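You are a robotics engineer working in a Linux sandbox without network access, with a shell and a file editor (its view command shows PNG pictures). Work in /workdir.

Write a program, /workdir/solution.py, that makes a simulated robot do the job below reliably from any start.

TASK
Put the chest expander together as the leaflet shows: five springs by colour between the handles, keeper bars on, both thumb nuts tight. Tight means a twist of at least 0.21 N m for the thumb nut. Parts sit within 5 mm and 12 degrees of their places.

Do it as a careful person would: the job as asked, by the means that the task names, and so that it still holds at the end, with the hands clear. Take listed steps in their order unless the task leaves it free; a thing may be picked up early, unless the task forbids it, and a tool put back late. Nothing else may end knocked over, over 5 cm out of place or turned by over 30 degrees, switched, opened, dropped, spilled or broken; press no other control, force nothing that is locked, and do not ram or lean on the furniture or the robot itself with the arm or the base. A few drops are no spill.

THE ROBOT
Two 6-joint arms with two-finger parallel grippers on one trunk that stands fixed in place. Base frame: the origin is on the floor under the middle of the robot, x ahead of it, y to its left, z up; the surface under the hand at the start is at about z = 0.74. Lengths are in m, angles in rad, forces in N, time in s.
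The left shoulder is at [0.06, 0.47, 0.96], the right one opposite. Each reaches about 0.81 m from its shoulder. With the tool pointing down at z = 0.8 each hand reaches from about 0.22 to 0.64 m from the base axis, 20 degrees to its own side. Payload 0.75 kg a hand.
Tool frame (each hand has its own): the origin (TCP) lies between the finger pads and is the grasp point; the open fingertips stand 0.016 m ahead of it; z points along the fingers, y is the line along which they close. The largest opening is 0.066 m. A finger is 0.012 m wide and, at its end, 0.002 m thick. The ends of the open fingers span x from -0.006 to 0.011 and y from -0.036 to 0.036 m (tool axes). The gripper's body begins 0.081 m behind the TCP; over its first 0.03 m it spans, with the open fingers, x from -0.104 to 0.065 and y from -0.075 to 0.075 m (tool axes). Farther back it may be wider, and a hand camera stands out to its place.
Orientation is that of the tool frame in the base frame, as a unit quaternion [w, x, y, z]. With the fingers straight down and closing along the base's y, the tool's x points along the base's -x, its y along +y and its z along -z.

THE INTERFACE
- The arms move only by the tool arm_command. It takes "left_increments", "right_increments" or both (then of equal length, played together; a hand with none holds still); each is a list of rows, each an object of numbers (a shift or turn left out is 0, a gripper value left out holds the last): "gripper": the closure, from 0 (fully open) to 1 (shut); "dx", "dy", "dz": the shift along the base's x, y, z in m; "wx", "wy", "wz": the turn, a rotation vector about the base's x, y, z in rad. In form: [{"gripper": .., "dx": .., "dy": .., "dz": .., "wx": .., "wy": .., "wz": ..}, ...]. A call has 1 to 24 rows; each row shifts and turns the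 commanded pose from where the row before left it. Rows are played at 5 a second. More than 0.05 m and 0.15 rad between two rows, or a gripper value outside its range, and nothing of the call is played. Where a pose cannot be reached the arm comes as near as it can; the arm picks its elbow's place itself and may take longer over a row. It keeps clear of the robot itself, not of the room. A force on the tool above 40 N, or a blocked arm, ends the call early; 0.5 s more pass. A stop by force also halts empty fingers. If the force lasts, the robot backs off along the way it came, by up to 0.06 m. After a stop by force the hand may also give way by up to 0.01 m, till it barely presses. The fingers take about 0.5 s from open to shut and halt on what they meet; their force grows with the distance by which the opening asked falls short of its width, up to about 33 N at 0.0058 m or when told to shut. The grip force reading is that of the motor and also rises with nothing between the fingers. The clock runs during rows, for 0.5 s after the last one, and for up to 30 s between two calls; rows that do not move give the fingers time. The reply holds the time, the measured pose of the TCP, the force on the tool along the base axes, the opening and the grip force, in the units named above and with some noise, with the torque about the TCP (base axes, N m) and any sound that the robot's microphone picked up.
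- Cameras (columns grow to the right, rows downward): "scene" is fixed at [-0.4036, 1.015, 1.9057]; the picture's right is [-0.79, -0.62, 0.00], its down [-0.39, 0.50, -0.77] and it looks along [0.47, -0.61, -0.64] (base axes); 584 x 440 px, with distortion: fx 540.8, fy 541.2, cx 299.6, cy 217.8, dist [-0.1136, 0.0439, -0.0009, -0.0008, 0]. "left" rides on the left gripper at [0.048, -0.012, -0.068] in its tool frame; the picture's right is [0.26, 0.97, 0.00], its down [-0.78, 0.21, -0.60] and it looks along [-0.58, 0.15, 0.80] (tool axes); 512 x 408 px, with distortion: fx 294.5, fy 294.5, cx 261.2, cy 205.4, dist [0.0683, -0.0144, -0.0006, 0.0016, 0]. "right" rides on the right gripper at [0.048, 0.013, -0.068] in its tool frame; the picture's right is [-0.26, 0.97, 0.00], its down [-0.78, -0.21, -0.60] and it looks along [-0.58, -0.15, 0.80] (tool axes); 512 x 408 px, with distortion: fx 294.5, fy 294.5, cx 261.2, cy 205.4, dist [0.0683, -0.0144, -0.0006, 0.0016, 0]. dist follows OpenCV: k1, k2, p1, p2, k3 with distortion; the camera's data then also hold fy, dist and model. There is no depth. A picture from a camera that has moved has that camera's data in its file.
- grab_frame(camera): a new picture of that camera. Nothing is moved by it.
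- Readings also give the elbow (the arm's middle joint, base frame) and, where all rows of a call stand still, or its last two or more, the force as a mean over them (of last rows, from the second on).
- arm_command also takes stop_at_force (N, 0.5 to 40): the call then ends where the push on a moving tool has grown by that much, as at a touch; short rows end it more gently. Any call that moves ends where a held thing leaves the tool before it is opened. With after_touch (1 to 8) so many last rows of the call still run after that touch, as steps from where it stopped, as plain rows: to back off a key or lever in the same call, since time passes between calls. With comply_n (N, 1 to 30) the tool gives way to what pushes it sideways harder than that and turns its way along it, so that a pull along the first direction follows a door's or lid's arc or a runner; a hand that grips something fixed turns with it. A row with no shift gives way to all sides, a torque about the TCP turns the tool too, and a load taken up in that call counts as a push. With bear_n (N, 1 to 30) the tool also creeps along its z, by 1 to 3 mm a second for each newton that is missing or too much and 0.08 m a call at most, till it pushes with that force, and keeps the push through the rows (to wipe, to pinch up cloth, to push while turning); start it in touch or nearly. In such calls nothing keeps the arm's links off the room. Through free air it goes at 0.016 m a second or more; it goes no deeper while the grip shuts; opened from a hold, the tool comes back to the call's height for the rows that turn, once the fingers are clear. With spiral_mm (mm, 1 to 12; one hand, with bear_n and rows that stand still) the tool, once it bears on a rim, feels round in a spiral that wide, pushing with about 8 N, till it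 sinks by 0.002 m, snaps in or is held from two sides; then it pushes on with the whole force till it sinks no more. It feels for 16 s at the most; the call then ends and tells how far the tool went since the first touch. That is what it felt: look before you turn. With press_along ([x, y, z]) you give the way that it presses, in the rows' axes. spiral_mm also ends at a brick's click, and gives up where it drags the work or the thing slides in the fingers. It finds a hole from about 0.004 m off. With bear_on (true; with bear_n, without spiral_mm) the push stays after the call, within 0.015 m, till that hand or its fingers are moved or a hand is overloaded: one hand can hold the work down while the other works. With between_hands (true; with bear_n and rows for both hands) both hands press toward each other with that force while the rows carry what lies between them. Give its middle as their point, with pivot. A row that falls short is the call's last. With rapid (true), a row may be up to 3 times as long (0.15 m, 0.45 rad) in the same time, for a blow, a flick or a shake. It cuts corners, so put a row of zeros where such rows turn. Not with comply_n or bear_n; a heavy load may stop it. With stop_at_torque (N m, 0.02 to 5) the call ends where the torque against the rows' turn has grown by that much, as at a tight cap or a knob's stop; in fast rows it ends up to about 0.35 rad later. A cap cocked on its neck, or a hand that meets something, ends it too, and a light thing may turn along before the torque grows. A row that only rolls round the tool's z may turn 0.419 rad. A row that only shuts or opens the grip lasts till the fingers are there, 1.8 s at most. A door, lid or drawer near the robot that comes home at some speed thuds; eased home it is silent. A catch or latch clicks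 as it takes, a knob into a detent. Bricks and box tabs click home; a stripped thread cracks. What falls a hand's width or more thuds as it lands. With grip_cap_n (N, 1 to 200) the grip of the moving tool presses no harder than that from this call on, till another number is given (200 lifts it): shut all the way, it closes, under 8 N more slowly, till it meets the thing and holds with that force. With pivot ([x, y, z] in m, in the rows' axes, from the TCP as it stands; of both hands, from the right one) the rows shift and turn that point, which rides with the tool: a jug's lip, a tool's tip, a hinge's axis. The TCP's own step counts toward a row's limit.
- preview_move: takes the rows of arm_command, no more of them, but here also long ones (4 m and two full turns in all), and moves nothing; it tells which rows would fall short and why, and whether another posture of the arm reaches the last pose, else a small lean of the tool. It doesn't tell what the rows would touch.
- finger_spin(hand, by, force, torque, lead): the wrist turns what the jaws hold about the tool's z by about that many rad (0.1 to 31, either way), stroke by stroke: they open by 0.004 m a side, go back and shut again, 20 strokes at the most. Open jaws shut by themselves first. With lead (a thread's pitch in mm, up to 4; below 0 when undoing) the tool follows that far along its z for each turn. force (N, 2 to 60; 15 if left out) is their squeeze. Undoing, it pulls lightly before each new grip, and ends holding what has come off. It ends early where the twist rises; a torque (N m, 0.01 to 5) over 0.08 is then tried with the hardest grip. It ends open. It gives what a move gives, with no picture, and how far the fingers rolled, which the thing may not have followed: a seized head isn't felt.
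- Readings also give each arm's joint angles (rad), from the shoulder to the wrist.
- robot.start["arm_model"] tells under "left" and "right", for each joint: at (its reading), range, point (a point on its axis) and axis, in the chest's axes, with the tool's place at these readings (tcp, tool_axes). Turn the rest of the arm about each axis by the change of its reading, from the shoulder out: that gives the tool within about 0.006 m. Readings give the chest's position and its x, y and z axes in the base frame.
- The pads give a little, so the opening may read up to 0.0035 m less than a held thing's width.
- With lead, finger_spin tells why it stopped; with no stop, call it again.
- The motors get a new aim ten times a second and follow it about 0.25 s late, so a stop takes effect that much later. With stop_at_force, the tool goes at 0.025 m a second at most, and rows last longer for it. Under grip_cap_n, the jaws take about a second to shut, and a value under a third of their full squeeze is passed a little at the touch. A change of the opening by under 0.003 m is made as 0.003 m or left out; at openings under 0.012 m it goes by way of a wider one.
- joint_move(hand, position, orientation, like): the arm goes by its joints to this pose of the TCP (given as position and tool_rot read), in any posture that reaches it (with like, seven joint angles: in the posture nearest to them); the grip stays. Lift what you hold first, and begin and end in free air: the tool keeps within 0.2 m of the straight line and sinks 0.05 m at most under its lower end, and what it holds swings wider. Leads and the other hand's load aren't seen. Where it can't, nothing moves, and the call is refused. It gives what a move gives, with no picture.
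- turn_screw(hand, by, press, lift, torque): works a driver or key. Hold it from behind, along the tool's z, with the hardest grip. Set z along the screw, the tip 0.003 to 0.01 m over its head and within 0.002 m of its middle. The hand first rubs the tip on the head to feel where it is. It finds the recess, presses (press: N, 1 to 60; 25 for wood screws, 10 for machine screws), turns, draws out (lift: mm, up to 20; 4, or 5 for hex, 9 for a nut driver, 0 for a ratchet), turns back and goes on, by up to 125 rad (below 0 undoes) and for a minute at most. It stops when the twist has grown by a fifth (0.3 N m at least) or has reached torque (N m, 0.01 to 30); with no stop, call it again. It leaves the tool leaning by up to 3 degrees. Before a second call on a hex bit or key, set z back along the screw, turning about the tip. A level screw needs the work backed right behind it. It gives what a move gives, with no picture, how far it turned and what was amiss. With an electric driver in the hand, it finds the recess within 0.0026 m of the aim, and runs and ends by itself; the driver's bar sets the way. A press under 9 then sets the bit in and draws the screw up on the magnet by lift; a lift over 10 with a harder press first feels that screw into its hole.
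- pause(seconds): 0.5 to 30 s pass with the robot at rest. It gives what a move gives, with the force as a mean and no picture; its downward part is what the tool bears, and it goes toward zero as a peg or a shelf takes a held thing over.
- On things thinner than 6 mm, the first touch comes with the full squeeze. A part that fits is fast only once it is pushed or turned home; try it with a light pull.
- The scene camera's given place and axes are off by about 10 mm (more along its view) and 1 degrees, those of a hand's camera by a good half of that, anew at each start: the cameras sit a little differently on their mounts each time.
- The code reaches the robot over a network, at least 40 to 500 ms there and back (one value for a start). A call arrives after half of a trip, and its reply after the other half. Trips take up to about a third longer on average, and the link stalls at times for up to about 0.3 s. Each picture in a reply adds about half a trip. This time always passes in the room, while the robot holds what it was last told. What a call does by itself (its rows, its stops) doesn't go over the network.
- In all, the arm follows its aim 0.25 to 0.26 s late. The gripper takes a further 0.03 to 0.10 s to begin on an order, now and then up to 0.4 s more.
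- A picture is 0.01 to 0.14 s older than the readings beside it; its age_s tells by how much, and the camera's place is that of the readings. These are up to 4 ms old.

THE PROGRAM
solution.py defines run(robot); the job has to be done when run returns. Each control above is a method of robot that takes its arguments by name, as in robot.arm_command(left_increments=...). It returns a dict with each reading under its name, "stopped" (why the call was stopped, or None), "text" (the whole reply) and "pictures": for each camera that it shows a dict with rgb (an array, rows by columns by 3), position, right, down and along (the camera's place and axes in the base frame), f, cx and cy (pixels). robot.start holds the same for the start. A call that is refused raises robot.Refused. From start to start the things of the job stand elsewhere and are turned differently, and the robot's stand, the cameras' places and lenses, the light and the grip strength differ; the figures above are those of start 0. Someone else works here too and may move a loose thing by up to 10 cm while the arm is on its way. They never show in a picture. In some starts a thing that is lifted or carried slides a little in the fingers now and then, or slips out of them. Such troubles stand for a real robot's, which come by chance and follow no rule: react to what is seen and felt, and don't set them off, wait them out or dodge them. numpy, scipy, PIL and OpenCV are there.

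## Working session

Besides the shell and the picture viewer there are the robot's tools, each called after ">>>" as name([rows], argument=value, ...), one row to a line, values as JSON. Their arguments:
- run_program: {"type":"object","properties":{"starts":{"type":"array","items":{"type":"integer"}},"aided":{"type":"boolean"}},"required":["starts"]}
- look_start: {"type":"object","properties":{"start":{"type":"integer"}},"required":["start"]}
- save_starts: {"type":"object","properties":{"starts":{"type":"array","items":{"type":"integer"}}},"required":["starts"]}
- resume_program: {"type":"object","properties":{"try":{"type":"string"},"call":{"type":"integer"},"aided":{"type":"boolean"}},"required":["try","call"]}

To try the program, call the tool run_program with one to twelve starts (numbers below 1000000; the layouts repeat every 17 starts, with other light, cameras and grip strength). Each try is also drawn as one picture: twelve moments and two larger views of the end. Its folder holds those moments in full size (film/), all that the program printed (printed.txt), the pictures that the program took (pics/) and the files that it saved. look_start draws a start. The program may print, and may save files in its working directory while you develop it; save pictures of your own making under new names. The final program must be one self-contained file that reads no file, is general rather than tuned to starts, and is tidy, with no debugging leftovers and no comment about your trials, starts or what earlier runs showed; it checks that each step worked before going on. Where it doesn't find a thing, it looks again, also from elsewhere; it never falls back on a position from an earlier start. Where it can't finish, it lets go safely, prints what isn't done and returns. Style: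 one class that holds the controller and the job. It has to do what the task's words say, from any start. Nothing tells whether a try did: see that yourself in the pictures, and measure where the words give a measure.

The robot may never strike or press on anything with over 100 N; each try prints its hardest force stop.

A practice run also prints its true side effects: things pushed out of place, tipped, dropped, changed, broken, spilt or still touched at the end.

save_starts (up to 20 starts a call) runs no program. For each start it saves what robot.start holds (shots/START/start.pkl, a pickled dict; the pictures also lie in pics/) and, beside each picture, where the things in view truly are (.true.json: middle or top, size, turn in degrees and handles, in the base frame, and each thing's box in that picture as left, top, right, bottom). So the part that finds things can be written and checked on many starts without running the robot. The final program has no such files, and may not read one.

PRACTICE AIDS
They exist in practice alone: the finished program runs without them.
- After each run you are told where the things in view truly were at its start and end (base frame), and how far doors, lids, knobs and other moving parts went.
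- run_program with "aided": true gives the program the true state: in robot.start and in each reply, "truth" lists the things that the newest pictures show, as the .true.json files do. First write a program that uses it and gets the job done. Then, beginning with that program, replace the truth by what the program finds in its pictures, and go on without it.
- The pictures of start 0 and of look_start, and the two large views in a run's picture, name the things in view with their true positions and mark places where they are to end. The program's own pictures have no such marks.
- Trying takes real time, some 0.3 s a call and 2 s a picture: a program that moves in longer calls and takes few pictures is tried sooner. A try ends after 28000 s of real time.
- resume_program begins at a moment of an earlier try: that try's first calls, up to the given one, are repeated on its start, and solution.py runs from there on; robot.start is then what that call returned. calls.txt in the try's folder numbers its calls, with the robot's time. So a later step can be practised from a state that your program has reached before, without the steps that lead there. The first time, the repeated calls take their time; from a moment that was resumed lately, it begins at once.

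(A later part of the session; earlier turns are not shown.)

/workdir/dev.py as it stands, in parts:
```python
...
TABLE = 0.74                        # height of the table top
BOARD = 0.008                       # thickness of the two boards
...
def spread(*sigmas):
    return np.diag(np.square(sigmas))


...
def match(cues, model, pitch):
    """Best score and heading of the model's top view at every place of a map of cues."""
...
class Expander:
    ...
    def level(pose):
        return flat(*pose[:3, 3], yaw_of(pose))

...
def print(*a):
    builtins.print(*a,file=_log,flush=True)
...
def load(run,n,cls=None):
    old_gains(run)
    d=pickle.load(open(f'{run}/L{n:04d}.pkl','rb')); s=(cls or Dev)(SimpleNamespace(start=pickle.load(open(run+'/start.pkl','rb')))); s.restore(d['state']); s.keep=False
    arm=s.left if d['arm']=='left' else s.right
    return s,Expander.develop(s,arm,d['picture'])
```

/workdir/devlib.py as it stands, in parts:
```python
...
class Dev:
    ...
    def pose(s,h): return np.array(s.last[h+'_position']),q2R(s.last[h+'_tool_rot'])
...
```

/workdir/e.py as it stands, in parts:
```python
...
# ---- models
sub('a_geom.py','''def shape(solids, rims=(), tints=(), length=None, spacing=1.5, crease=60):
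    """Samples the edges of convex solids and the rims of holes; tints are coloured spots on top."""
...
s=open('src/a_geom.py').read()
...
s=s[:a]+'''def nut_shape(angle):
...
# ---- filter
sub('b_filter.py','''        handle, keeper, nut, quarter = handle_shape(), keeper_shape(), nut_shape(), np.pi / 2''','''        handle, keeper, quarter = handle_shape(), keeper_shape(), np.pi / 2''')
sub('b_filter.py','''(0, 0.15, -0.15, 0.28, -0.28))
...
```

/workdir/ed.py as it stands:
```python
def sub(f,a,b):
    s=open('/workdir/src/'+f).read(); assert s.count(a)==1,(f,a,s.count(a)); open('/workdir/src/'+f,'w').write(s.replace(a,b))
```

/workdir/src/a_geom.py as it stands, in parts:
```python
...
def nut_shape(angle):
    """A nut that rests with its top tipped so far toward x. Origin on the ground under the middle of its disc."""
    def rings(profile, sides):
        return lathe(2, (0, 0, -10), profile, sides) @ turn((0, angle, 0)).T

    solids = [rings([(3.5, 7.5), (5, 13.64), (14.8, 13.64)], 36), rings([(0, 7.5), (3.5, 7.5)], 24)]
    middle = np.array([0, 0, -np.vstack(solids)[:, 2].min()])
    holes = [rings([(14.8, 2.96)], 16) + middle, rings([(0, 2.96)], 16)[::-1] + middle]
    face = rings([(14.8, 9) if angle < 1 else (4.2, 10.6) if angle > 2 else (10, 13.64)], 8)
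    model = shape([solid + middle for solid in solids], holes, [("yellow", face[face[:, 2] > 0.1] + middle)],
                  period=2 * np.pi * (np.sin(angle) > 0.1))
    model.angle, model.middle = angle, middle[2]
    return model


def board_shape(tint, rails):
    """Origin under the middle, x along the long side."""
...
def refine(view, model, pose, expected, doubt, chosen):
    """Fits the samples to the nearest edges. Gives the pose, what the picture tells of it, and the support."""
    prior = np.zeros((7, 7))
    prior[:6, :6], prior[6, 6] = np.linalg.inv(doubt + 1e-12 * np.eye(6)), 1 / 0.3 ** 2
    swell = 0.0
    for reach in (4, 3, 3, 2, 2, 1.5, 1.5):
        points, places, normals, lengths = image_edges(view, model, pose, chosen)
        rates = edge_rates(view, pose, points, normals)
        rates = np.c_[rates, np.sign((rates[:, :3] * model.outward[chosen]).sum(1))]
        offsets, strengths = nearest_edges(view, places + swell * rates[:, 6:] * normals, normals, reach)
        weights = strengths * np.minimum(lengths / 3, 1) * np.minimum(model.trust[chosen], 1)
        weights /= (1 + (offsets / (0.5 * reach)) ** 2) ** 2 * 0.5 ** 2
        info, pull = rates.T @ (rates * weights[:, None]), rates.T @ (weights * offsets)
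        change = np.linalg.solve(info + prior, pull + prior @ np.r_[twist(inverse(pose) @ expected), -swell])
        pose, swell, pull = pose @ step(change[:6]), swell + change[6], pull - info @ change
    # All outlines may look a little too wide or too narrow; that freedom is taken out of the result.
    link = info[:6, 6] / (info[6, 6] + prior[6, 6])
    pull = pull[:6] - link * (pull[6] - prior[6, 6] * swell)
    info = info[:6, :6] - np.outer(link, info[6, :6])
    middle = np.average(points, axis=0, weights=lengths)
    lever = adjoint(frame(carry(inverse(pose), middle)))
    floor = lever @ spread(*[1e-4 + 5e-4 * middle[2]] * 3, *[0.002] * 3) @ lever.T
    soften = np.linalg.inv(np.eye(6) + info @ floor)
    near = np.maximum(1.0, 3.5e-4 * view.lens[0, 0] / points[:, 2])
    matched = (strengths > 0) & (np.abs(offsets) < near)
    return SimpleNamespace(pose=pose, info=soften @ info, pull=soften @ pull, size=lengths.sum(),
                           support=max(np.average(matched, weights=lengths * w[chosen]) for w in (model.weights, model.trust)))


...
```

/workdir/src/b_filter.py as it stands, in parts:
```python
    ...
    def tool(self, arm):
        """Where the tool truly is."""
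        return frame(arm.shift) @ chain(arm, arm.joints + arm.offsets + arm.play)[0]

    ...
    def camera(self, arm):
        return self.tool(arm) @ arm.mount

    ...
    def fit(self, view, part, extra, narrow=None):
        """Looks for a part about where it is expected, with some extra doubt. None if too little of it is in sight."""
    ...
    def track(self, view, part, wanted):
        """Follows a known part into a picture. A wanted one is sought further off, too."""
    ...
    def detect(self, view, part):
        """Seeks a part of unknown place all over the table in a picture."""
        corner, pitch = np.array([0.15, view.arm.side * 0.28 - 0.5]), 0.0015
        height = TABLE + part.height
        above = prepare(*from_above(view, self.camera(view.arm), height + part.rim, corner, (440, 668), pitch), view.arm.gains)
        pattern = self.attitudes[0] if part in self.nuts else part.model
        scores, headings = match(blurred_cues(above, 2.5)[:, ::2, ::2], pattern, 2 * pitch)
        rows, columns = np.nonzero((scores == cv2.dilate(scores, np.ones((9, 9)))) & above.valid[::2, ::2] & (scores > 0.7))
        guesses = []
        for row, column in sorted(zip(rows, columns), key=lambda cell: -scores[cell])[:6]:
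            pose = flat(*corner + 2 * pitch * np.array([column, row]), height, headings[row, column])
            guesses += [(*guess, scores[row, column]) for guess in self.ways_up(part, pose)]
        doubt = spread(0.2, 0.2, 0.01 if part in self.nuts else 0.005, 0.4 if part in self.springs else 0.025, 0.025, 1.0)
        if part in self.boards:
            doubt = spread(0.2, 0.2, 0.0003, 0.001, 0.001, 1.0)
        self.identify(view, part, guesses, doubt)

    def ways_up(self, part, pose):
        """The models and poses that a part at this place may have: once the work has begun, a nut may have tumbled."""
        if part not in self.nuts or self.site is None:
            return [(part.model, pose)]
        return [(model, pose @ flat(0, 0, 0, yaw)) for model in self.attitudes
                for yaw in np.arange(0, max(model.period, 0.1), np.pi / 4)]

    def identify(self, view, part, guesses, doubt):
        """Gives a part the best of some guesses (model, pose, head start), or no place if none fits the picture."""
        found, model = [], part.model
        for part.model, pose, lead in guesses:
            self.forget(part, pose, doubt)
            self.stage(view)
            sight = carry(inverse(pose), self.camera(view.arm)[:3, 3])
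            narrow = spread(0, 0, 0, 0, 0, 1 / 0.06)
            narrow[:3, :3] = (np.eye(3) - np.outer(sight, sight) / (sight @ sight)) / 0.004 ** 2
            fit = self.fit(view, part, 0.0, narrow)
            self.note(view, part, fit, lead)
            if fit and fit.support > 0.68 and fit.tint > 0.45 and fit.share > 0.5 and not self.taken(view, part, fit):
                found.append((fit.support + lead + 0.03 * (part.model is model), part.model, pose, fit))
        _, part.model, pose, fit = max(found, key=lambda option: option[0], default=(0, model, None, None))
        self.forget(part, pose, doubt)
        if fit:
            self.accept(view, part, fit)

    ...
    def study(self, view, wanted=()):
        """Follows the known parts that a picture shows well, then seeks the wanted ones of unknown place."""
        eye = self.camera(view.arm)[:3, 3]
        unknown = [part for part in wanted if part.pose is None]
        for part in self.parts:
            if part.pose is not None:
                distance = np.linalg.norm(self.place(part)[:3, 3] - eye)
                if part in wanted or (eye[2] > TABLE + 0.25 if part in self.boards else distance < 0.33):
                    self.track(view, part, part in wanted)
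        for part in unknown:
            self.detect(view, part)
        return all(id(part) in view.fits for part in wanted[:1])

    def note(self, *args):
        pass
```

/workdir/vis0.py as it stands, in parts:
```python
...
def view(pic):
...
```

```bash
cd /workdir; cat src/f_job.py
```

```text
    # -------------------------------------------------------------- handles, springs and keepers

    def watch(self, arm):
        """Points an arm's camera along the springs, from beyond the pegs of its handle."""
        handle = arm.handle.pose
        pose = self.viewpoint(arm, carry(handle, (0, 0, 0.02)), 0.2, yaw_of(handle) + np.pi, (0.4, 0.25))
        if pose is None:
            raise RuntimeError("the handle is out of reach")
        if np.abs(twist(inverse(pose) @ self.tool(arm)) / ([0.015] * 3 + [0.1] * 3)).max() > 1:
            self.travel(arm, pose)

    def inspect(self, *parts):
        """Looks at both handles and at these parts from both ends of the expander."""
        unseen = self.handles + list(parts)
        for arm in self.arms:
            self.watch(arm)
            self.grip(arm, self.OPEN)
            self.look(arm, *self.handles, *parts)
            unseen = [part for part in unseen if id(part) not in self.view.fits]
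        self.miss_parts(unseen)

    @staticmethod
    def miss_parts(parts):
        for part in parts:
            part.missing = not part.holder
        if parts:
            raise RuntimeError(f"a {parts[0].name} cannot be made out")

    def facing(self):
        """The second handle's place."""
        return self.level(self.handles[0].pose) @ flat(0.24, 0, 0, np.pi)

    def pegs(self, spring):
        """Where the spring's eyes belong: right, then left."""
        y = 0.028 * (self.springs.index(spring) - 2)
        return np.array([carry(arm.handle.pose, (0, arm.side * y, 0.01125)) for arm in (self.right, self.left)])

    def span(self, spring):
        """By how much the spring's pegs are farther apart than its eyes."""
        return np.linalg.norm(np.diff(self.pegs(spring), axis=0)) - 0.24

    def mismatch(self):
        """How far the pegs are from a spring's length apart; sideways counts half."""
        second, place = self.handles[1].pose, self.facing()
        return max(*[abs(self.span(spring)) for spring in self.springs], np.linalg.norm((second - place)[:3, 3]) / 2,
                   0.02 * abs(wrap(yaw_of(second) - yaw_of(place))))

    def seat(self, part):
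        """The part's pose in the finished expander."""
        if part in self.springs:
            right, left = self.pegs(part)
            return flat(*(left + right) / 2, np.arctan2(*(left - right)[1::-1]))
        lot, height = (self.keepers, 0.0125) if part in self.keepers else (self.nuts, 0.022)
        return self.level(self.handles[lot.index(part)].pose) @ flat(0, 0, height)

    def is_seated(self, part):
        """Whether a part is on its pegs; a nut may still be high on its stud."""
        if part not in self.parts:
            return True
        if part.pose is None or part.holder:
            return False
        if part in self.springs:
            eyes = carry(part.pose, EYES)
            return min(np.linalg.norm(order - self.pegs(part), axis=1).max() for order in (eyes, eyes[::-1])) < 0.005
        if part in self.nuts:
            x, y, z = (inverse(self.seat(part)) @ part.pose)[:3, 3]
            return np.hypot(x, y) < 0.004 and z < 0.0098
        return self.off(part, self.seat(part)) < 0.004

    def way_to_seat(self, part, arm):
        """The way for an arm to take a part straight to its seat: nuts held upright, springs by their right end."""
        seat = self.seat(part)

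        def suits(hold, end):
            if part in self.springs:
                return (inverse(seat) @ end @ hold.pose)[0, 3] < 0
            return not hold.lean and (part in self.keepers or not hold.tilt)

        return self.best_way(part, seat, [arm], suits)

    def in_the_way(self, part):
        work = self.footprint([SimpleNamespace(model=WHOLE)], [self.site])
        return (self.footprint([part], margin=0.01) & work).any()

    def park(self, part, arm):
        spot = self.parking(part, arm)
        self.bring(part, lambda: spot, arm)

    def mate(self, part, arm, marks, entry, depth, bite):
        """Picks a part and lowers it over its pegs, from the entry's height over its seat to the depth, bite by bite."""
        way, other = self.way_to_seat(part, arm), self.other(arm)
        if way is None:
            raise RuntimeError("it is out of reach")
        turned = inverse(self.seat(part)) @ way.goal
        handles, seen = (arm.handle, (other if part in self.springs else arm).handle), set()
        self.pick(part, way)
        if part not in self.nuts:
            self.watch(other)

        def goal(rise):
            return self.carrying(arm, self.seat(part) @ turned, rise)

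        def gaps():
            return carry(self.place(part), marks) - carry(self.seat(part) @ turned, marks)

        def observe(what):
            seen.discard(id(part))
            self.check_hold(arm, handles[0])
            seen.update(self.view.fits)
            if part not in self.nuts:
                self.look(other, part, handles[1])
                seen.update(self.view.fits)
            self.report(what, part, mm(gaps()).ravel(), six(part.pose @ arm.hold.pose))
            self.miss_parts([thing for thing in (part, *handles) if id(thing) not in seen])
            if abs(self.tool(arm)[2, 2]) < 0.85 or abs(part.pose[1, 2]) > 0.35:
                raise RuntimeError("it sits askew in the hand")
            if part in self.springs and abs(self.span(part)) > 0.003:
                raise RuntimeError("the handles have shifted")

        self.travel(arm, goal(entry + 0.02), pace=0.6)
        for _ in range(4):
            observe("over")
            self.move(arm, goal(entry + 0.007), pace=0.5)
            for _ in range(3):
                self.settle(arm, goal(entry + 0.003), 0.001, carry(part.pose, marks), tries=6)
                observe("hover")
                if np.linalg.norm(gaps()[:, :2], axis=1).max() < 0.0017:
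                    break
            self.settle(arm, goal(entry + 0.003), 0.0007, carry(part.pose, marks), 0.002)
            aside = np.eye(4)
            for k in range(8):
                target = max(depth, min(gaps()[:, 2].mean(), entry) - bite)
                self.nudge(arm, aside @ goal(target), carry(part.pose, marks), touch=True, pace=0.1)
                height = gaps()[:, 2].mean()
                self.report("lowered", part, mm(gaps()).ravel(), self.reply[arm.name + "_contact_force"])
                if height < depth + 0.003:
                    break
                if height > target + 0.6 * bite:
                    aside = frame(turn((0, 0, 2.4 * k))[0] * 0.0004 * np.sqrt(k))
                    self.settle(arm, aside @ goal(height + 0.002), 0.0007, carry(part.pose, marks), tries=4)
            self.doubt[part.at, part.at] += self.slid(part, 0.5)
            observe("down")
            if np.linalg.norm(gaps()[:, :2], axis=1).max() < 0.004 and gaps()[:, 2].max() < depth + 0.0043 and (
                    part in self.springs or self.place(part)[2, 2] > 0.99):
                return
            self.move(arm, raised(self.tool(arm), entry + 0.012 - gaps()[:, 2].min()), pace=0.4)
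        raise RuntimeError("it does not go on")

    def put_on(self, part, arm, marks, entry):
        self.mate(part, arm, marks, entry, 0.002, 0.006)
        self.let_go(arm)
        part.missing = not self.look(arm, part, *self.handles)
        self.report("sits", part, six(inverse(self.seat(part)) @ part.pose), self.is_seated(part), mm(self.mismatch()))

    def put_spring(self, spring):
        self.put_on(spring, self.right, EYES, 0.023 if spring is self.springs[2] else 0.012)

    def put_keeper(self, arm):
        """Puts a keeper bar on, if all springs prove to be on. What is then fixed needs no place of its own."""
        if all(keeper in self.parts for keeper in self.keepers):
            self.inspect(*self.springs)
            self.report("inspected", arm.keeper, [self.is_seated(spring) for spring in self.springs])
            if not all(map(self.is_seated, self.springs)):
                raise RuntimeError("a spring is off its pegs")
        if not self.is_seated(arm.keeper):
            self.put_on(arm.keeper, arm, HOLES, 0.0205)
        if arm.keeper.missing or not self.is_seated(arm.keeper):
            raise RuntimeError("it does not lie on its pegs")
        self.parts.remove(arm.keeper)
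        arm.handle.model = self.barred
        if self.other(arm).keeper not in self.parts:
            self.table &= ~self.footprint(self.springs, margin=0.02)
            self.parts = [part for part in self.parts if part not in self.springs]

    # -------------------------------------------------------------------------------- the nuts

    def start_nut(self, arm):
        """Sets a nut on its stud and gives it a first turn while pressing."""
        self.mate(arm.nut, arm, np.zeros((1, 3)), 0.0115, 0.0055, 0.003)
        self.hand_over(arm.nut, None)
        arm.part = None
        if self.tool(arm)[2, 2] < -0.995:
            self.roll(arm, min(self.wound(arm) + 2.9, 2.0), 0.25)
        self.grip(arm, 0.048)
        self.rise(arm)
        self.shake([arm.handle], 0.002)
        self.shake([arm.nut], 0.002, 0.002)
        arm.nut.missing = not self.look(arm, arm.nut, arm.handle)
        self.report("started", arm.nut, six(inverse(self.seat(arm.nut)) @ arm.nut.pose))

    def steady(self, arm):
        """Holds a handle by its grip, so that the other hand can turn a nut against it."""
        way = self.best_way(arm.handle, arm.handle.pose, [arm], lambda hold, end: not hold.tilt and not hold.lean)
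        if way is None:
            raise RuntimeError("the handle is out of reach")
        self.grasp(arm.handle, way)
        arm.part = None
        self.relax(arm)

    def tie(self, arm):
        """Tells the filter that a nut sits upright on its stud."""
        def expect():
            rates = self.place_rates(arm.nut) - self.place_rates(arm.handle)
            return inverse(arm.handle.pose) @ arm.nut.pose, adjoint(inverse(arm.nut.pose)) @ rates

        pose = expect()[0]
        self.fuse(expect, flat(0, 0, pose[2, 3], yaw_of(pose)), spread(1 / 0.0003, 1 / 0.0003, 0, 1 / 0.01, 1 / 0.01, 0))

    def jostle(self, arm, held=False):
        """Allows for a nut and its handle having moved together; while held, the nut has followed the fingers."""
        shift = frame((carry(self.tool(arm), self.NUT) - arm.nut.pose[:3, 3]) * (held, held, 0))
        arm.nut.pose, arm.handle.pose = shift @ arm.nut.pose, shift @ arm.handle.pose
        self.shake([arm.nut], 0.003, 0.0015)
        self.shake([arm.handle], 0.003)
        self.rests(arm.handle, TABLE, 0.001)
        self.tie(arm)

    def see_nut(self, arm):
        """Looks at a nut on its stud. Gives its height over the seat."""
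        if not self.look(arm, arm.nut, arm.handle):
            self.miss_parts([arm.nut, arm.handle])
        self.tie(arm)
        return (arm.nut.pose - self.seat(arm.nut))[2, 3]

    def nut_pose(self, arm, yaw):
        """The tool pose for turning a nut, with the fingertips clear of the keeper."""
        x, y, z = self.seat(arm.nut)[:3, 3]
        return downward((x, y, max(z, arm.nut.pose[2, 3])), yaw) @ frame(-self.NUT)

    def take_nut(self, arm, wound, force):
        """Winds the open hand back, centres it on the nut and shuts it. Gives the nut's height."""
        self.roll(arm, self.wound(arm) - wound)
        height = self.see_nut(arm)
        goal = self.nut_pose(arm, yaw_of(self.tool(arm)))
        self.settle(arm, goal, 0.0012, tries=6)
        self.relax(arm)
        self.report("take", arm.nut, mm(height), mm(carry(inverse(self.tool(arm)), arm.nut.pose[:3, 3])), six(arm.handle.pose), self.lap())
        if np.linalg.norm(self.miss(arm, goal)) > 0.005:
            raise RuntimeError("the fingers do not get to it")
        self.grip(arm, 0.0, grip_cap_n=force)
        if not 0.021 < arm.width < 0.03:
            raise RuntimeError("the fingers missed it")
        return height

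    def leave_nut(self, arm):
        self.jostle(arm, held=True)
        self.release(arm)

    def come_to_nut(self, arm):
        """Takes hold of the far handle with the other hand, and lowers the open fingers round a nut."""
        self.steady(self.other(arm))
        yaw = yaw_of(arm.handle.pose) + np.pi
        self.travel(arm, raised(self.nut_pose(arm, yaw), 0.02))
        self.grip(arm, 0.048)
        arm.drag = arm.drag or np.mean([self.inch(arm) for _ in range(10)])
        self.jostle(arm)
        self.see_nut(arm)
        self.move(arm, raised(self.nut_pose(arm, yaw), 0.003), pace=0.5)

    def hands_off(self, arm):
        """Lets go of the far handle, lifts both hands and looks at how the expander lies."""
        self.rise(self.other(arm))
        self.rise(arm)
        self.jostle(arm)
        self.rests(arm.handle, TABLE)
        self.inspect()
        self.report("square", arm.nut, mm(self.skew(arm)), mm(self.skew(self.other(arm))), mm(self.span(self.springs[2])))

    def run_down(self, arm):
        """Turns a nut stroke by stroke with a light grip until it bears on the keeper. Keeps the stud in its place."""
        self.come_to_nut(arm)
        home, low = self.level(arm.handle.pose), 0
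        for _ in range(14):
            height = self.take_nut(arm, 2.9, 20)
            aside = carry(inverse(home), carry(self.tool(arm), self.NUT))[1]
            shift = -aside * home[:3, 1] * (abs(aside) > 0.004) - (0, 0, 0.003 * (height > 0.0063))
            if shift.any():
                self.nudge(arm, frame(shift) @ self.tool(arm), touch=True, pace=0.5)
            stopped = self.roll(arm, self.wound(arm) + 2.9, 0.25, stop_at_torque=0.07)
            self.report("stroke", arm.nut, mm(shift), mm(self.miss(arm, self.nut_pose(arm, 0))), self.wound(arm), arm.width, self.tq(arm))
            self.leave_nut(arm)
            low += height < 0.0015
            if stopped or low > 2:
                break
        self.hands_off(arm)
        arm.down = height < 0.0025
        if not arm.down:
            raise RuntimeError("it does not run down")

    def skew(self, arm):
        """How far the other handle's stud lies beside the middle line of an arm's handle."""
        return (inverse(self.level(self.place(arm.handle))) @ self.place(self.other(arm).handle))[1, 3]

    def square(self, arm):
        """Takes up the play of the eyes, which sets the handles parallel. The first nut to be tight also fixes
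        the angle of the springs, so until then the holding hand steers that angle."""
        other = self.other(arm)
        push = self.place(other.handle)[:3, 0] * (0.008 if other.tight else -0.008)
        for _ in range(2):
            self.nudge(other, frame(push) @ self.tool(other), touch=True, pace=0.4)
            self.report("drawn", arm.nut, six(self.place(other.handle)), mm(self.miss(arm, self.nut_pose(arm, 0))), self.reply[other.name + "_contact_force"], self.reply[arm.name + "_contact_force"])
        for _ in range(0 if other.tight else 5):
            for hand in self.arms:
                self.doubt[hand.at_play, hand.at_play] += np.diag(self.PLAY ** 2)       # the links give under the pull
            self.look(other, other.handle)
            self.jostle(arm, held=True)
            self.see_nut(arm)
            self.report("skew", arm.nut, mm(self.skew(arm)), mm(self.skew(other)), mm(carry(inverse(self.tool(arm)), arm.nut.pose[:3, 3])))
            if id(arm.handle) not in self.view.fits or abs(self.skew(arm) - arm.skew) < 0.0012:
                break
            self.roll(other, np.clip((arm.skew - self.skew(arm)) / 0.325, -0.1, 0.1), 0.03)

    def inch(self, arm):
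        """Turns the wrist on by a little and gives its motor's torque."""
        self.roll(arm, 0.06, still=2)
        return -chain(arm, arm.joints)[0][:3, 2] @ self.reply[arm.name + "_moment"]

    def tighten(self, arm):
        """Turns the held nut in until the twist is ample or the fingers slip. Gives the greatest twist."""
        readings, twists, pulling = [], np.zeros(1), True
        while self.wound(arm) > -2.9 and not arm.adrift and arm.width > 0.021:
            readings.append(self.inch(arm) - arm.drag)
            twists = np.convolve(readings, np.ones(3) / 3)
            if twists.max() > 1.7 * self.TWIST or (twists > 0.8 * self.TWIST).sum() >= 10:
                break
            if pulling and twists.max() > 0.6 * self.TWIST:
                self.relax(self.other(arm))
                pulling = False
        self.report("tightened", arm.nut, arm.drag, np.round(readings, 2), twists.max(), self.wound(arm), arm.width)
        return twists.max()

    def fasten(self, arm):
        """Backs a nut off, squares the expander and tightens the nut. If the other nut holds the springs askew,
        this one stays loose until that one has been set anew."""
        other = self.other(arm)
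        askew = other.tight and abs(self.skew(other)) > self.leeway + 0.001
        self.come_to_nut(arm)
        self.take_nut(arm, 1.0, 200)
        self.roll(arm, -1.1, 0.15)
        if askew:
            self.leave_nut(arm)
            other.tight, self.leeway = False, self.leeway * 1.2
            return self.hands_off(arm)
        self.square(arm)
        greatest = self.tighten(arm)
        self.leave_nut(arm)
        height = self.see_nut(arm)
        self.hands_off(arm)
        if greatest < 1.2 * self.TWIST or height > 0.003:
            arm.down = greatest > 0.5 * self.TWIST and height < 0.003
            raise RuntimeError("it does not get tight")
        if max(abs(self.skew(arm)), other.tight * abs(self.skew(other))) > self.leeway + 0.001 * other.tight:
            arm.skew, self.leeway = np.clip(arm.skew - 0.7 * self.skew(arm), -0.01, 0.01), self.leeway * 1.1
            raise RuntimeError("the expander is out of square")
        arm.tight = True

    # --------------------------------------------------------------------------------- the job

    def plan(self):
        """Finds all parts, chooses where to build and gives each arm the handle, keeper and nut of its end."""
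        self.survey()
        self.site = self.choose_site()
        self.handles.sort(key=lambda handle: handle.pose[1, 3])
        for lot in (self.keepers, self.nuts):
            lot.sort(key=lambda part: -self.distance(self.right, part.pose[:2, 3]))
        for arm, handle, keeper, nut in zip(self.arms, self.handles, self.keepers, self.nuts):
            arm.handle, arm.keeper, arm.nut = handle, keeper, nut

    def steps(self):
        """The steps that are not done, as name, part and action, in the leaflet's order."""
        first, second = self.handles
        start = self.site @ flat(0.12, 0, 0, np.pi)
        bare = all(keeper in self.parts for keeper in self.keepers)
        loose = [k for k in (2, 1, 3, 0, 4) if bare and not self.is_seated(self.springs[k])]
        if len(loose) == 5 and self.off(first, start) > 0.015:
            yield "the first handle", first, partial(self.bring, first, lambda: start, self.left)
        if loose and self.mismatch() > (0.0017 if len(loose) == 5 else 0.0024):
            yield "the second handle", second, partial(self.bring, second, self.facing, self.right, 0.0007, True)
        for arm in self.arms:
            for part in (arm.keeper, arm.nut):
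                if not self.is_seated(part) and (loose and self.in_the_way(part) or not self.way_to_seat(part, arm)):
                    yield f"fetching the {arm.name} {part.name}", part, partial(self.park, part, arm)
        for k in loose:
            yield f"spring {k + 1} ({self.springs[k].name})", self.springs[k], partial(self.put_spring, self.springs[k])
        for arm in self.arms:
            if arm.keeper in self.parts:
                yield f"the {arm.name} keeper bar", arm.keeper, partial(self.put_keeper, arm)
        for arm in self.arms:
            if not arm.down and not self.is_seated(arm.nut):
                yield f"putting on the {arm.name} thumb nut", arm.nut, partial(self.start_nut, arm)
            if not arm.down:
                yield f"running down the {arm.name} thumb nut", arm.nut, partial(self.run_down, arm)
            if not arm.tight:
                yield f"tightening the {arm.name} thumb nut", arm.nut, partial(self.fasten, arm)

    def empty_hands(self):
        """Brings both hands up, open and empty; what they hold is laid down."""
        for arm in self.arms:
            self.rise(arm)
            part = arm.part
            if part and arm.width < arm.hold.width - 0.006:
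                self.hand_over(part, None)
                arm.part, part.missing = None, True
            elif part:
                home = self.slot() if part in self.springs else part.home
                home = min(self.alike(part, home), key=lambda pose: strain(arm, self.carrying(arm, pose)))
                self.lay(arm, lambda: home)
            if arm.width < self.OPEN - 0.004:
                self.grip(arm, self.OPEN)
        for arm in self.arms:
            if arm.adrift:
                self.rest(arm)

    def slot(self):
        """A free place on the rails of the spring board."""
        slots = [self.boards[1].pose @ flat(0, 0.042 * k, 0.01925) for k in range(-2, 3)]
        others = np.array([spring.pose[:3, 3] for spring in self.springs if spring.pose is not None and not spring.holder])
        return max(slots, key=lambda slot: np.linalg.norm(others - slot[:3, 3], axis=1).min())

    def next_step(self, failures):
        """Finds whatever has gone missing and does the first step that is not done."""
        self.empty_hands()
        if self.site is None:
            self.plan()
        _, suspect, _ = self.undone[0]
        if failures % 3 == 2 and suspect in self.parts:
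            for arm in self.arms:
                self.doubt[arm.at_offsets, arm.at_offsets] += np.eye(6) * 0.005 ** 2
            self.find(suspect, afresh=True)
        for part in self.parts:
            if part.pose is None or part.missing:
                self.find(part)
        self.undone = list(self.steps())
        for name, _, action in self.undone[:1]:
            print("Next:", name)
            action()

    def work(self):
        failures = 0
        for _ in range(100):
            if self.undone and failures < 10:
                failures = 0 if self.attempt(partial(self.next_step, failures)) else failures + 1
        for action in (self.empty_hands, self.empty_hands, partial(self.rest, self.left), partial(self.rest, self.right)):
            self.attempt(action)
        names = [name for name, _, _ in self.undone]
        print("Not done: " + ", ".join(names) if names else "The chest expander is put together.")

    def attempt(self, action):
        """Tells whether the action went through."""
        try:
            action()
        except (RuntimeError, self.robot.Refused) as trouble:
            print("Trouble:", trouble)
            return False
        return True
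```

```bash
cd /workdir; cat src/z_dev.py build.py src/x4.py t28.py t25.py; ls runs | tail -30
```

```text
import pickle, time, traceback, builtins
_log=open('log.txt','w') if __name__!='dev' else None
def print(*a):
    builtins.print(*a,file=_log,flush=True)
T0=time.time()
np.set_printoptions(suppress=True, linewidth=220)
def overlay(job,view,scale=1):
    im=cv2.resize(np.clip(view.image,0,255).astype(np.uint8),None,fx=scale,fy=scale,interpolation=cv2.INTER_CUBIC)
    job.stage(view)
    for p in job.parts:
        if p.pose is None: continue
        T=inverse(job.camera(view.arm))@job.place(p); ch=outline(p.model,inverse(T)[:3,3]); P=carry(T,p.model.points[ch]); P=P[job.in_sight(view,P,view.things)]
        for u in project(view,P): im[min(int((u[1]+.5)*scale),im.shape[0]-1),min(int((u[0]+.5)*scale),im.shape[1]-1)]=(0,255,0) if id(p) in view.fits else (255,0,255)
    return im
def mm(x): return (np.asarray(x)*1e3).round(1)
def six(T): t=twist(T); return np.r_[t[:3]*1e3,np.degrees(t[3:])].round(1)
OLD_GAINS={}
class Dev(Expander):
    calls=0; looks=0; moves=None; keep=True
    def __init__(s,robot):
        super().__init__(robot); s._models=[p.model for p in s.parts]+[s.barred]+s.attitudes[1:]
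    def state(s):
        d={k:v for k,v in s.__dict__.items() if k not in('robot','view','moves','reply','_models','keep','undone','start0','limit','attitudes')}
        import io
        f=io.BytesIO(); p=pickle.Pickler(f); big={id(q):('model',i) for i,q in enumerate(s._models)}; big.update({id(a.grid):('grid',i) for i,a in enumerate(s.arms)})
        p.persistent_id=lambda o: big.get(id(o)); p.dump(d); return f.getvalue()
    def restore(s,b):
        import io
        u=pickle.Unpickler(io.BytesIO(b)); u.persistent_load=lambda k: s._models[k[1]] if k[0]=='model' else s.arms[k[1]].grid
        s.__dict__.update(u.load())
        for a in s.arms:
            if not hasattr(a,'gains'): a.gains=OLD_GAINS.get(a.name)
    def call(s,control,**a):
        s.calls+=1; r=super().call(control,**a)
        if s.moves is None: s.moves=[]
        s.moves.append(dict(call=s.calls,control=control,stopped=r['stopped'],**{a.name:dict(q=a.joints,aim=a.aim,bias=a.bias,F=r[a.name+'_contact_force'],M=r[a.name+'_moment'],part=bool(a.part)) for a in s.arms}))
        if r['stopped']: print('  STOP',s.calls,r['stopped'][:200])
        if 'sound' in r['text'].lower() or 'heard' in r['text'].lower(): print('  SOUND',s.calls,[l for l in r['text'].split('\n') if 'sound' in l.lower() or 'heard' in l.lower()])
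        return r
    def drive(s,arm,target,*a,**k):
        q0=arm.joints; ok=super().drive(arm,target,*a,**k)
        if s.moves is None: s.moves=[]
        s.moves.append(dict(h=arm.name,q0=q0,q=arm.joints,aim=arm.aim,target=target,a=a,bias=arm.bias,band=arm.band,k=k,F=s.reply[arm.name+'_contact_force']))
        return ok
    def develop(s,arm,picture):
        s.calls+=1; s.looks+=1
        if s.keep: pickle.dump(dict(state=s.state(),arm=arm.name,picture=picture),open(f'L{s.calls:04d}.pkl','wb'))
        return super().develop(arm,picture)
    def study(s,v,wanted=()):
        ok=super().study(v,wanted)
        print(f'   L{s.calls}',v.arm.name[0],'ok' if ok else 'FAIL',' '.join(f"{'*' if p in wanted else ''}{p.name[:2]}"+(f"{v.fits[id(p)].support*100:.0f}/{getattr(v.fits[id(p)],'level','n')}/{getattr(v.fits[id(p)],'surprise',0):.0f}" if id(p) in v.fits else '--') for p in s.parts if id(p) in v.fits or p in wanted))
        cv2.imwrite(f'L{s.calls:04d}.jpg',overlay(s,v)[...,::-1],[1,92]); return ok
    def report(s,what,part,*a): print(s.calls,what,part.name,*a)
    limit=4500
    def next_step(s,failures):
        if time.time()-T0>s.limit: raise TimeoutError('dev limit')
        s.mark(str(s.calls)); finish(s); print('STEP',s.lap()); super().next_step(failures)
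    def plan(s):
        super().plan(); print('site',six(s.site)); cv2.imwrite('map.png',draw_map(s)[...,::-1])
    def tq(s,arm): return round(-float(chain(arm,arm.joints)[0][:3,2]@s.reply[arm.name+'_moment']),3)
    def lap(s): return f"t {s.reply['clock']:.0f} wall {time.time()-T0:.0f}"
    def mark(s,name):
        pickle.dump(dict(state=s.state(),start={k:v for k,v in s.start0.items() if k!='truth'}),open(f'M_{name}.pkl','wb')); print('MARK',name,s.calls,'t',s.reply['clock'])
def begin(robot,resume=None,cls=None):
    cls=cls or Dev
    if resume:
        old_gains(resume.rsplit('/',1)[0]); d=pickle.load(open(resume,'rb')); job=cls(SimpleNamespace(start=d['start'])); job.restore(d['state']); job.robot=robot; job.start0=d['start']
        job.call('pause',seconds=0.5)
    else:
        job=cls(robot); job.start0=robot.start; pickle.dump(robot.start,open('start.pkl','wb'))
    return job
def finish(job): pickle.dump(job.moves,open('moves.pkl','wb'))

def draw_map(s,extra=()):
    im=np.zeros(s.table.shape+(3,),np.uint8); im[s.table]=(120,120,120); im[s.footprint(s.boards)]=(200,180,130); im[s.footprint([p for p in s.parts if p not in s.boards and not p.holder])]=(255,60,60)
    for e in extra: im[e]=(60,200,255)
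    for a in s.arms: cv2.circle(im,tuple(np.rint((a.points[1][:2]-MAP_CORNER)/MAP_PITCH).astype(int)),int(0.595/MAP_PITCH),(0,255,0),1)
    return im.transpose(1,0,2)[::-1,::-1]
def old_gains(run):
    import glob
    OLD_GAINS.clear()
    for f in sorted(glob.glob(run+'/L*.pkl'))[:14]:
        d=pickle.load(open(f,'rb'))
        if d['arm'] not in OLD_GAINS: OLD_GAINS[d['arm']]=white_balance(d['picture']['rgb'].astype(np.float32))
def load(run,n,cls=None):
    old_gains(run)
    d=pickle.load(open(f'{run}/L{n:04d}.pkl','rb')); s=(cls or Dev)(SimpleNamespace(start=pickle.load(open(run+'/start.pkl','rb')))); s.restore(d['state']); s.keep=False
    arm=s.left if d['arm']=='left' else s.right
    return s,Expander.develop(s,arm,d['picture'])
import sys
def build(files,out):
    open(out,'w').write(''.join(open('src/'+f).read() for f in files))
if __name__=='__main__':
    import glob,os
    core=sorted(os.path.basename(f) for f in glob.glob('src/[a-f]_*.py'))
    build(core,'core.py'); build(core+['z_dev.py'],'dev.py')
    if len(sys.argv)>1: build(core+sys.argv[1:],'solution.py')
def run(robot):
    s=begin(robot); s.keep=True
    try: s.work()
    except Exception: traceback.print_exc()
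    s.mark('end'); finish(s); builtins.print('UNDONE',[u[0] for u in s.undone],s.lap())
import sys,glob,re
from dev import *
import dev
from PIL import Image
run=sys.argv[1]; ims=[]
for n in map(int,sys.argv[2:]):
    s,v=load(run,n); eye=s.camera(v.arm)[:3,3]
    nut=min([p for p in s.nuts if p.pose is not None and not p.holder],key=lambda p:np.linalg.norm(p.pose[:3,3]-eye))
    best={}
    def note(view,part,fit,lead):
        if fit: best[round(part.model.angle,1)]=max(best.get(round(part.model.angle,1),(0,0)),(round(float(fit.support),2),round(float(fit.tint),2)))
    s.note=note; t=time.time(); at=nut.pose
    s.forget(nut,None); s.detect(v,nut)
    builtins.print(n,best,nut.model.angle,nut.pose is not None and six(nut.pose),'d',round(np.linalg.norm(at[:3,3]-eye),3),round(time.time()-t,1))
    T=inverse(s.camera(v.arm))@(at if nut.pose is None else nut.pose); u=project(v,carry(T,(0,0,0.008))); r=int(0.025*v.lens[0,0]/T[2,3]); k=max(1,int(400/(2*r)))
    for im in (cv2.resize(np.clip(v.image,0,255).astype(np.uint8),None,fx=k,fy=k,interpolation=cv2.INTER_CUBIC),overlay(s,v,k)):
        ims.append(Image.fromarray(im).crop([int((u[0]-r)*k),int((u[1]-r)*k),int((u[0]+r)*k),int((u[1]+r)*k)]).resize((380,380)))
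n=len(ims)//2; M=Image.new('RGB',(380*n,760))
for i,im in enumerate(ims): M.paste(im,(380*(i//2),380*(i%2)))
M.save('tmp/m.png')
import sys,glob,re
from dev import *
import dev
dev.print=lambda *a: None
def loadM(run,k=1):
    ms=sorted(int(x) for x in re.findall(r'M_(\d+)',' '.join(glob.glob(run+'/M_*.pkl'))))
    if len(ms)<=k: return None
    d=pickle.load(open(f'{run}/M_{ms[k]}.pkl','rb')); s=Dev(SimpleNamespace(start=d['start'])); s.restore(d['state']); s.reply=d['start']
    return s if s.site is not None else None
if __name__=='__main__':
  ims=[]
  for run in sorted(glob.glob('runs/02[24]_start*'),key=lambda r:int(r.split('start')[1])%17):
    s=loadM(run)
    if not s: continue
    old=s.site; s.site=s.choose_site()
    d=[s.distance(a,carry(s.site,(a.side*0.12,0,0))[:2]) for a in s.arms]; g=[s.distance(a,carry(s.site,(a.side*0.205,0,0))[:2]) for a in s.arms]
    builtins.print(run[5:],int(run.split('start')[1])%17,six(old)[[0,1,5]],six(s.site)[[0,1,5]],mm(d),mm(g),[mm(s.distance(s.left,k.pose[:2,3])) for k in s.keepers])
    im=np.ascontiguousarray(draw_map(s,[s.footprint([SimpleNamespace(model=WHOLE)],[s.site])])[20:,40:-40]); cv2.putText(im,run[5:],(5,15),0,0.5,(255,255,255)); ims.append(im)
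  while len(ims)%4: ims.append(ims[0]*0)
  cv2.imwrite('tmp/m.png',np.vstack([np.hstack(ims[i:i+4]) for i in range(0,len(ims),4)])[...,::-1])
018_start0
019_start0
020_start0
021_start0
022_start1
022_start10
022_start11
022_start12
022_start2
022_start3
022_start4
022_start5
022_start6
022_start7
022_start8
022_start9
023_start0
023_start9
024_start13
024_start14
024_start15
024_start16
024_start17
024_start18
024_start19
024_start21
024_start23
024_start26
024_start27
024_start28
```

```bash
cd /workdir; cp -r src tmp/src_1250; python3 - <<'E'
import sys; sys.path.insert(0,'/workdir')
from ed import sub
sub('a_geom.py','''    model.angle, model.middle = angle, middle[2]
    return model
''','''    model.angle, model.middle = angle, middle[2]
    radius = np.linalg.norm(np.cross(model.points * 1e3 - middle, (np.sin(angle), 0, np.cos(angle))), axis=1)
    model.weights = np.select([radius < 4, radius < 13], [5, 0.3], 1)       # its hole tells which way up it is
    return model
''')
sub('b_filter.py','found.append((fit.support + lead','found.append((fit.likeness + lead')
sub('a_geom.py','''    return SimpleNamespace(pose=pose, info=soften @ info, pull=soften @ pull, size=lengths.sum(),
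                           support=max(np.average(matched, weights=lengths * w[chosen]) for w in (model.weights, model.trust)))
''','''    likeness, trusted = (np.average(matched, weights=lengths * w[chosen]) for w in (model.weights, model.trust))
    return SimpleNamespace(pose=pose, info=soften @ info, pull=soften @ pull, likeness=likeness, support=max(likeness, trusted))
''')
E
grep -n "\.size" src/*.py; sed -i 's/(round(float(fit.support),2),round(float(fit.tint),2))/(round(float(fit.likeness),2),round(float(fit.support),2),round(float(fit.tint),2))/' t28.py; python3 build.py; OMP_NUM_THREADS=1 python3 t28.py runs/024_start26 976 988 993 996
```

```text
src/b_filter.py:180:        rays = np.c_[xs.ravel(), ys.ravel(), np.ones(xs.size)] @ np.linalg.inv(arm.lens).T
976 {0: (0.94, 0.94, 0.94), 0.7: (0.67, 0.67, 0.91), 1.6: (0.41, 0.41, 0.98), 3.1: (0.67, 0.67, 0.93)} 0 [ 451.9 -623.5  742.7    1.1   -0.3    0.9] d 0.109 2.2
988 {0: (0.58, 0.84, 0.94), 0.7: (0.76, 0.76, 0.87), 1.6: (0.61, 0.61, 0.91), 3.1: (0.96, 0.96, 0.92)} 3.141592653589793 [ 458.5 -584.8  742.1    0.1   -0.2   -0.7] d 0.224 0.8
993 {0: (0.55, 0.78, 0.97), 0.7: (0.63, 0.63, 0.96), 1.6: (0.56, 0.56, 0.94), 3.1: (0.89, 0.89, 0.95)} 3.141592653589793 [ 459.7 -583.3  742.8   -0.7   -1.    -1.1] d 0.169 1.2
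996 {0: (0.64, 0.64, 0.8), 0.7: (0.42, 0.63, 0.95), 1.6: (0.55, 0.55, 0.84), 3.1: (0.84, 0.84, 0.92)} 3.141592653589793 [ 460.1 -583.6  742.    -1.1   -0.8   -0.2] d 0.112 2.0
```

View /workdir/tmp/m.png

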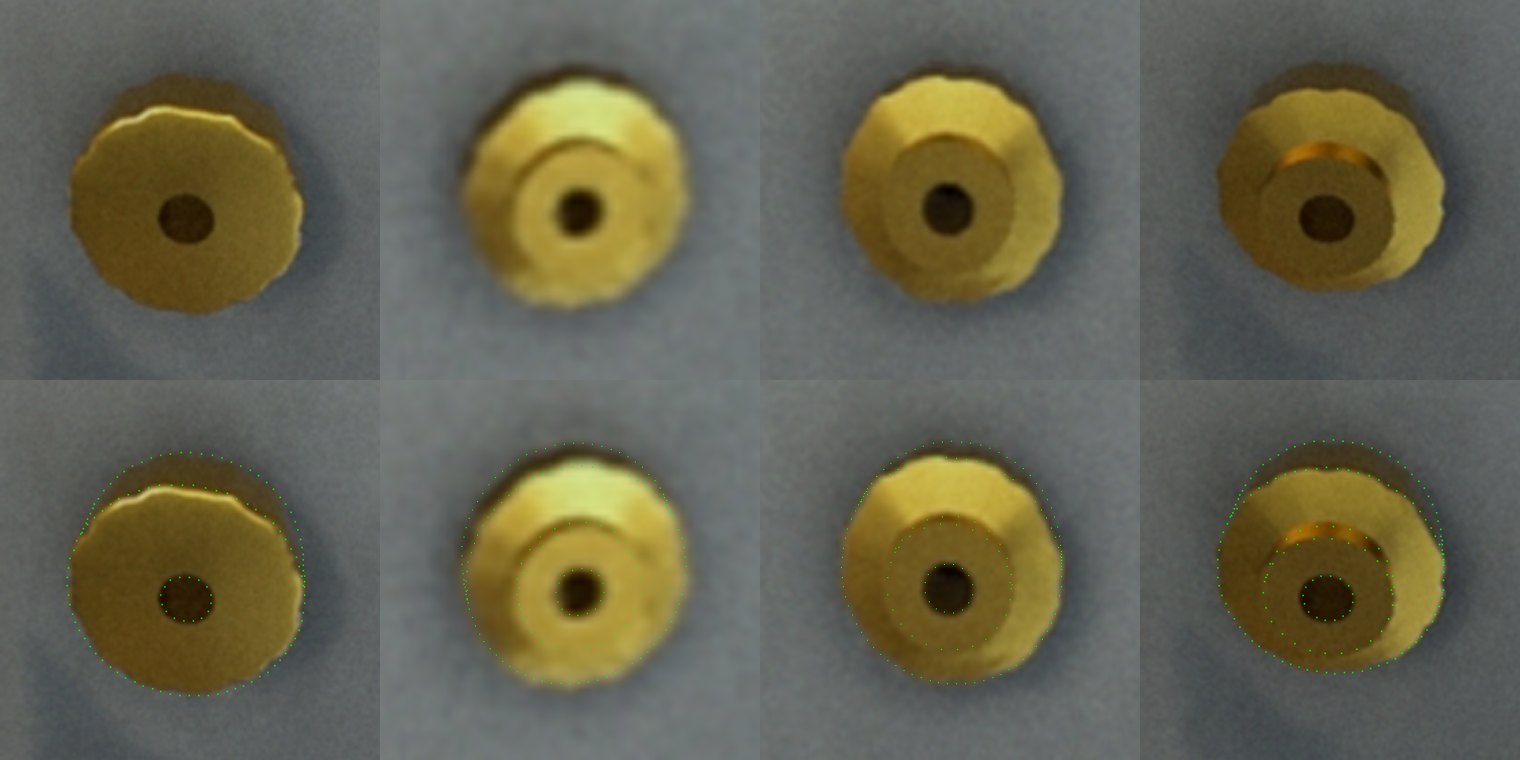

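```bash
cd /workdir; python3 - <<'E'
import sys; sys.path.insert(0,'/workdir')
from ed import sub
sub('b_filter.py','''        doubt = spread(0.2, 0.2, 0.01 if part in self.nuts else 0.005, 0.4 if part in self.springs else 0.025, 0.025, 1.0)
        if part in self.boards:
            doubt = spread(0.2, 0.2, 0.0003, 0.001, 0.001, 1.0)
        self.identify(view, part, guesses, doubt)
''','''        self.identify(view, part, guesses)
''')
sub('b_filter.py','''    def identify(self, view, part, guesses, doubt):
        """Gives a part the best of some guesses (model, pose, head start), or no place if none fits the picture."""
        found, model = [], part.model
''','''    def identify(self, view, part, guesses):
        """Gives a part the best of some guesses (model, pose, head start), or no place if none fits the picture."""
        height, roll, pitch = {"board": (0.0003, 0.001, 0.001), "spring": (0.005, 0.4, 0.025),
                               "nut": (0.01, 0.025, 0.025)}.get(part.kind, (0.005, 0.025, 0.025))
        found, model, doubt = [], part.model, spread(0.2, 0.2, height, roll, pitch, 1.0)
        view.fits.pop(id(part), None)
''')
sub('b_filter.py','''        for part in unknown:
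            self.detect(view, part)
''','''        for part in wanted:
            fit = view.fits.get(id(part))
            if part in unknown:
                self.detect(view, part)
            elif part in self.nuts and fit and fit.likeness < 0.8 and fit.pose[2, 3] < 0.25 and self.lies_loose(part):
                self.identify(view, part, [(*guess, 0) for guess in self.ways_up(part, self.level(part.pose))])
''')
sub('b_filter.py','''    def note(self''','''    @staticmethod
    def lies_loose(part):
        return not part.holder and part.pose[2, 3] < TABLE + BOARD + 0.005

    def note(self''')
E
python3 build.py
cat > t29.py <<'E'
import sys,glob,re
from dev import *
import dev
dev.print=lambda *a: None
# every stored look that wanted a loose nut: likeness of each form
for run in sys.argv[1:]:
    out=[]
    for l in open(run+'/log.txt'):
        m=re.match(r'\s+L(\d+) (\w) \w+ .*\*th',l)
        if not m: continue
        n=int(m[1])
        try: s,v=load(run,n)
        except Exception as e: out.append(f'{n}:ERR'); continue
        if s.site is None: continue
        eye=s.camera(v.arm)[:3,3]
        c=[p for p in s.nuts if p.pose is not None and s.lies_loose(p) and np.linalg.norm(p.pose[:3,3]-eye)<0.25]
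        if not c: continue
        nut=min(c,key=lambda p:np.linalg.norm(p.pose[:2,3]-s.tool(v.arm)[:2,3]))
        s.track(v,nut,True); fit=v.fits.get(id(nut))
        if not fit: out.append(f'{n}:--'); continue
        best={}
        def note(view,part,f,lead):
            if f: best[round(part.model.angle,1)]=max(best.get(round(part.model.angle,1),0),round(float(f.likeness),2))
        s.note=note
        s.identify(v,nut,[(*g,0) for g in s.ways_up(nut,s.level(nut.pose))])
        out.append(f"{n}:{fit.likeness:.2f}/{best.get(0,0):.2f}/{max([x for k,x in best.items() if k],default=0):.2f}"+('' if nut.pose is not None and not nut.model.angle else f'<<{nut.model.angle:.1f} {nut.pose is not None}>>'))
    builtins.print(run[5:],' '.join(out),flush=True)
E
(OMP_NUM_THREADS=1 python3 t29.py runs/024_start1[4567] runs/024_start21 runs/022_start[1-4] > tmp/a.txt 2>&1 &  OMP_NUM_THREADS=1 python3 t29.py runs/024_start2[3678] runs/022_start[5-9] runs/022_start1[0-2] runs/021_start0 > tmp/b.txt 2>&1; wait); cat tmp/a.txt tmp/b.txt
```

```text
Still running in the background as job /tmp/bash_jobs.1000/64ea9d2733a3 (pid 8108).
```

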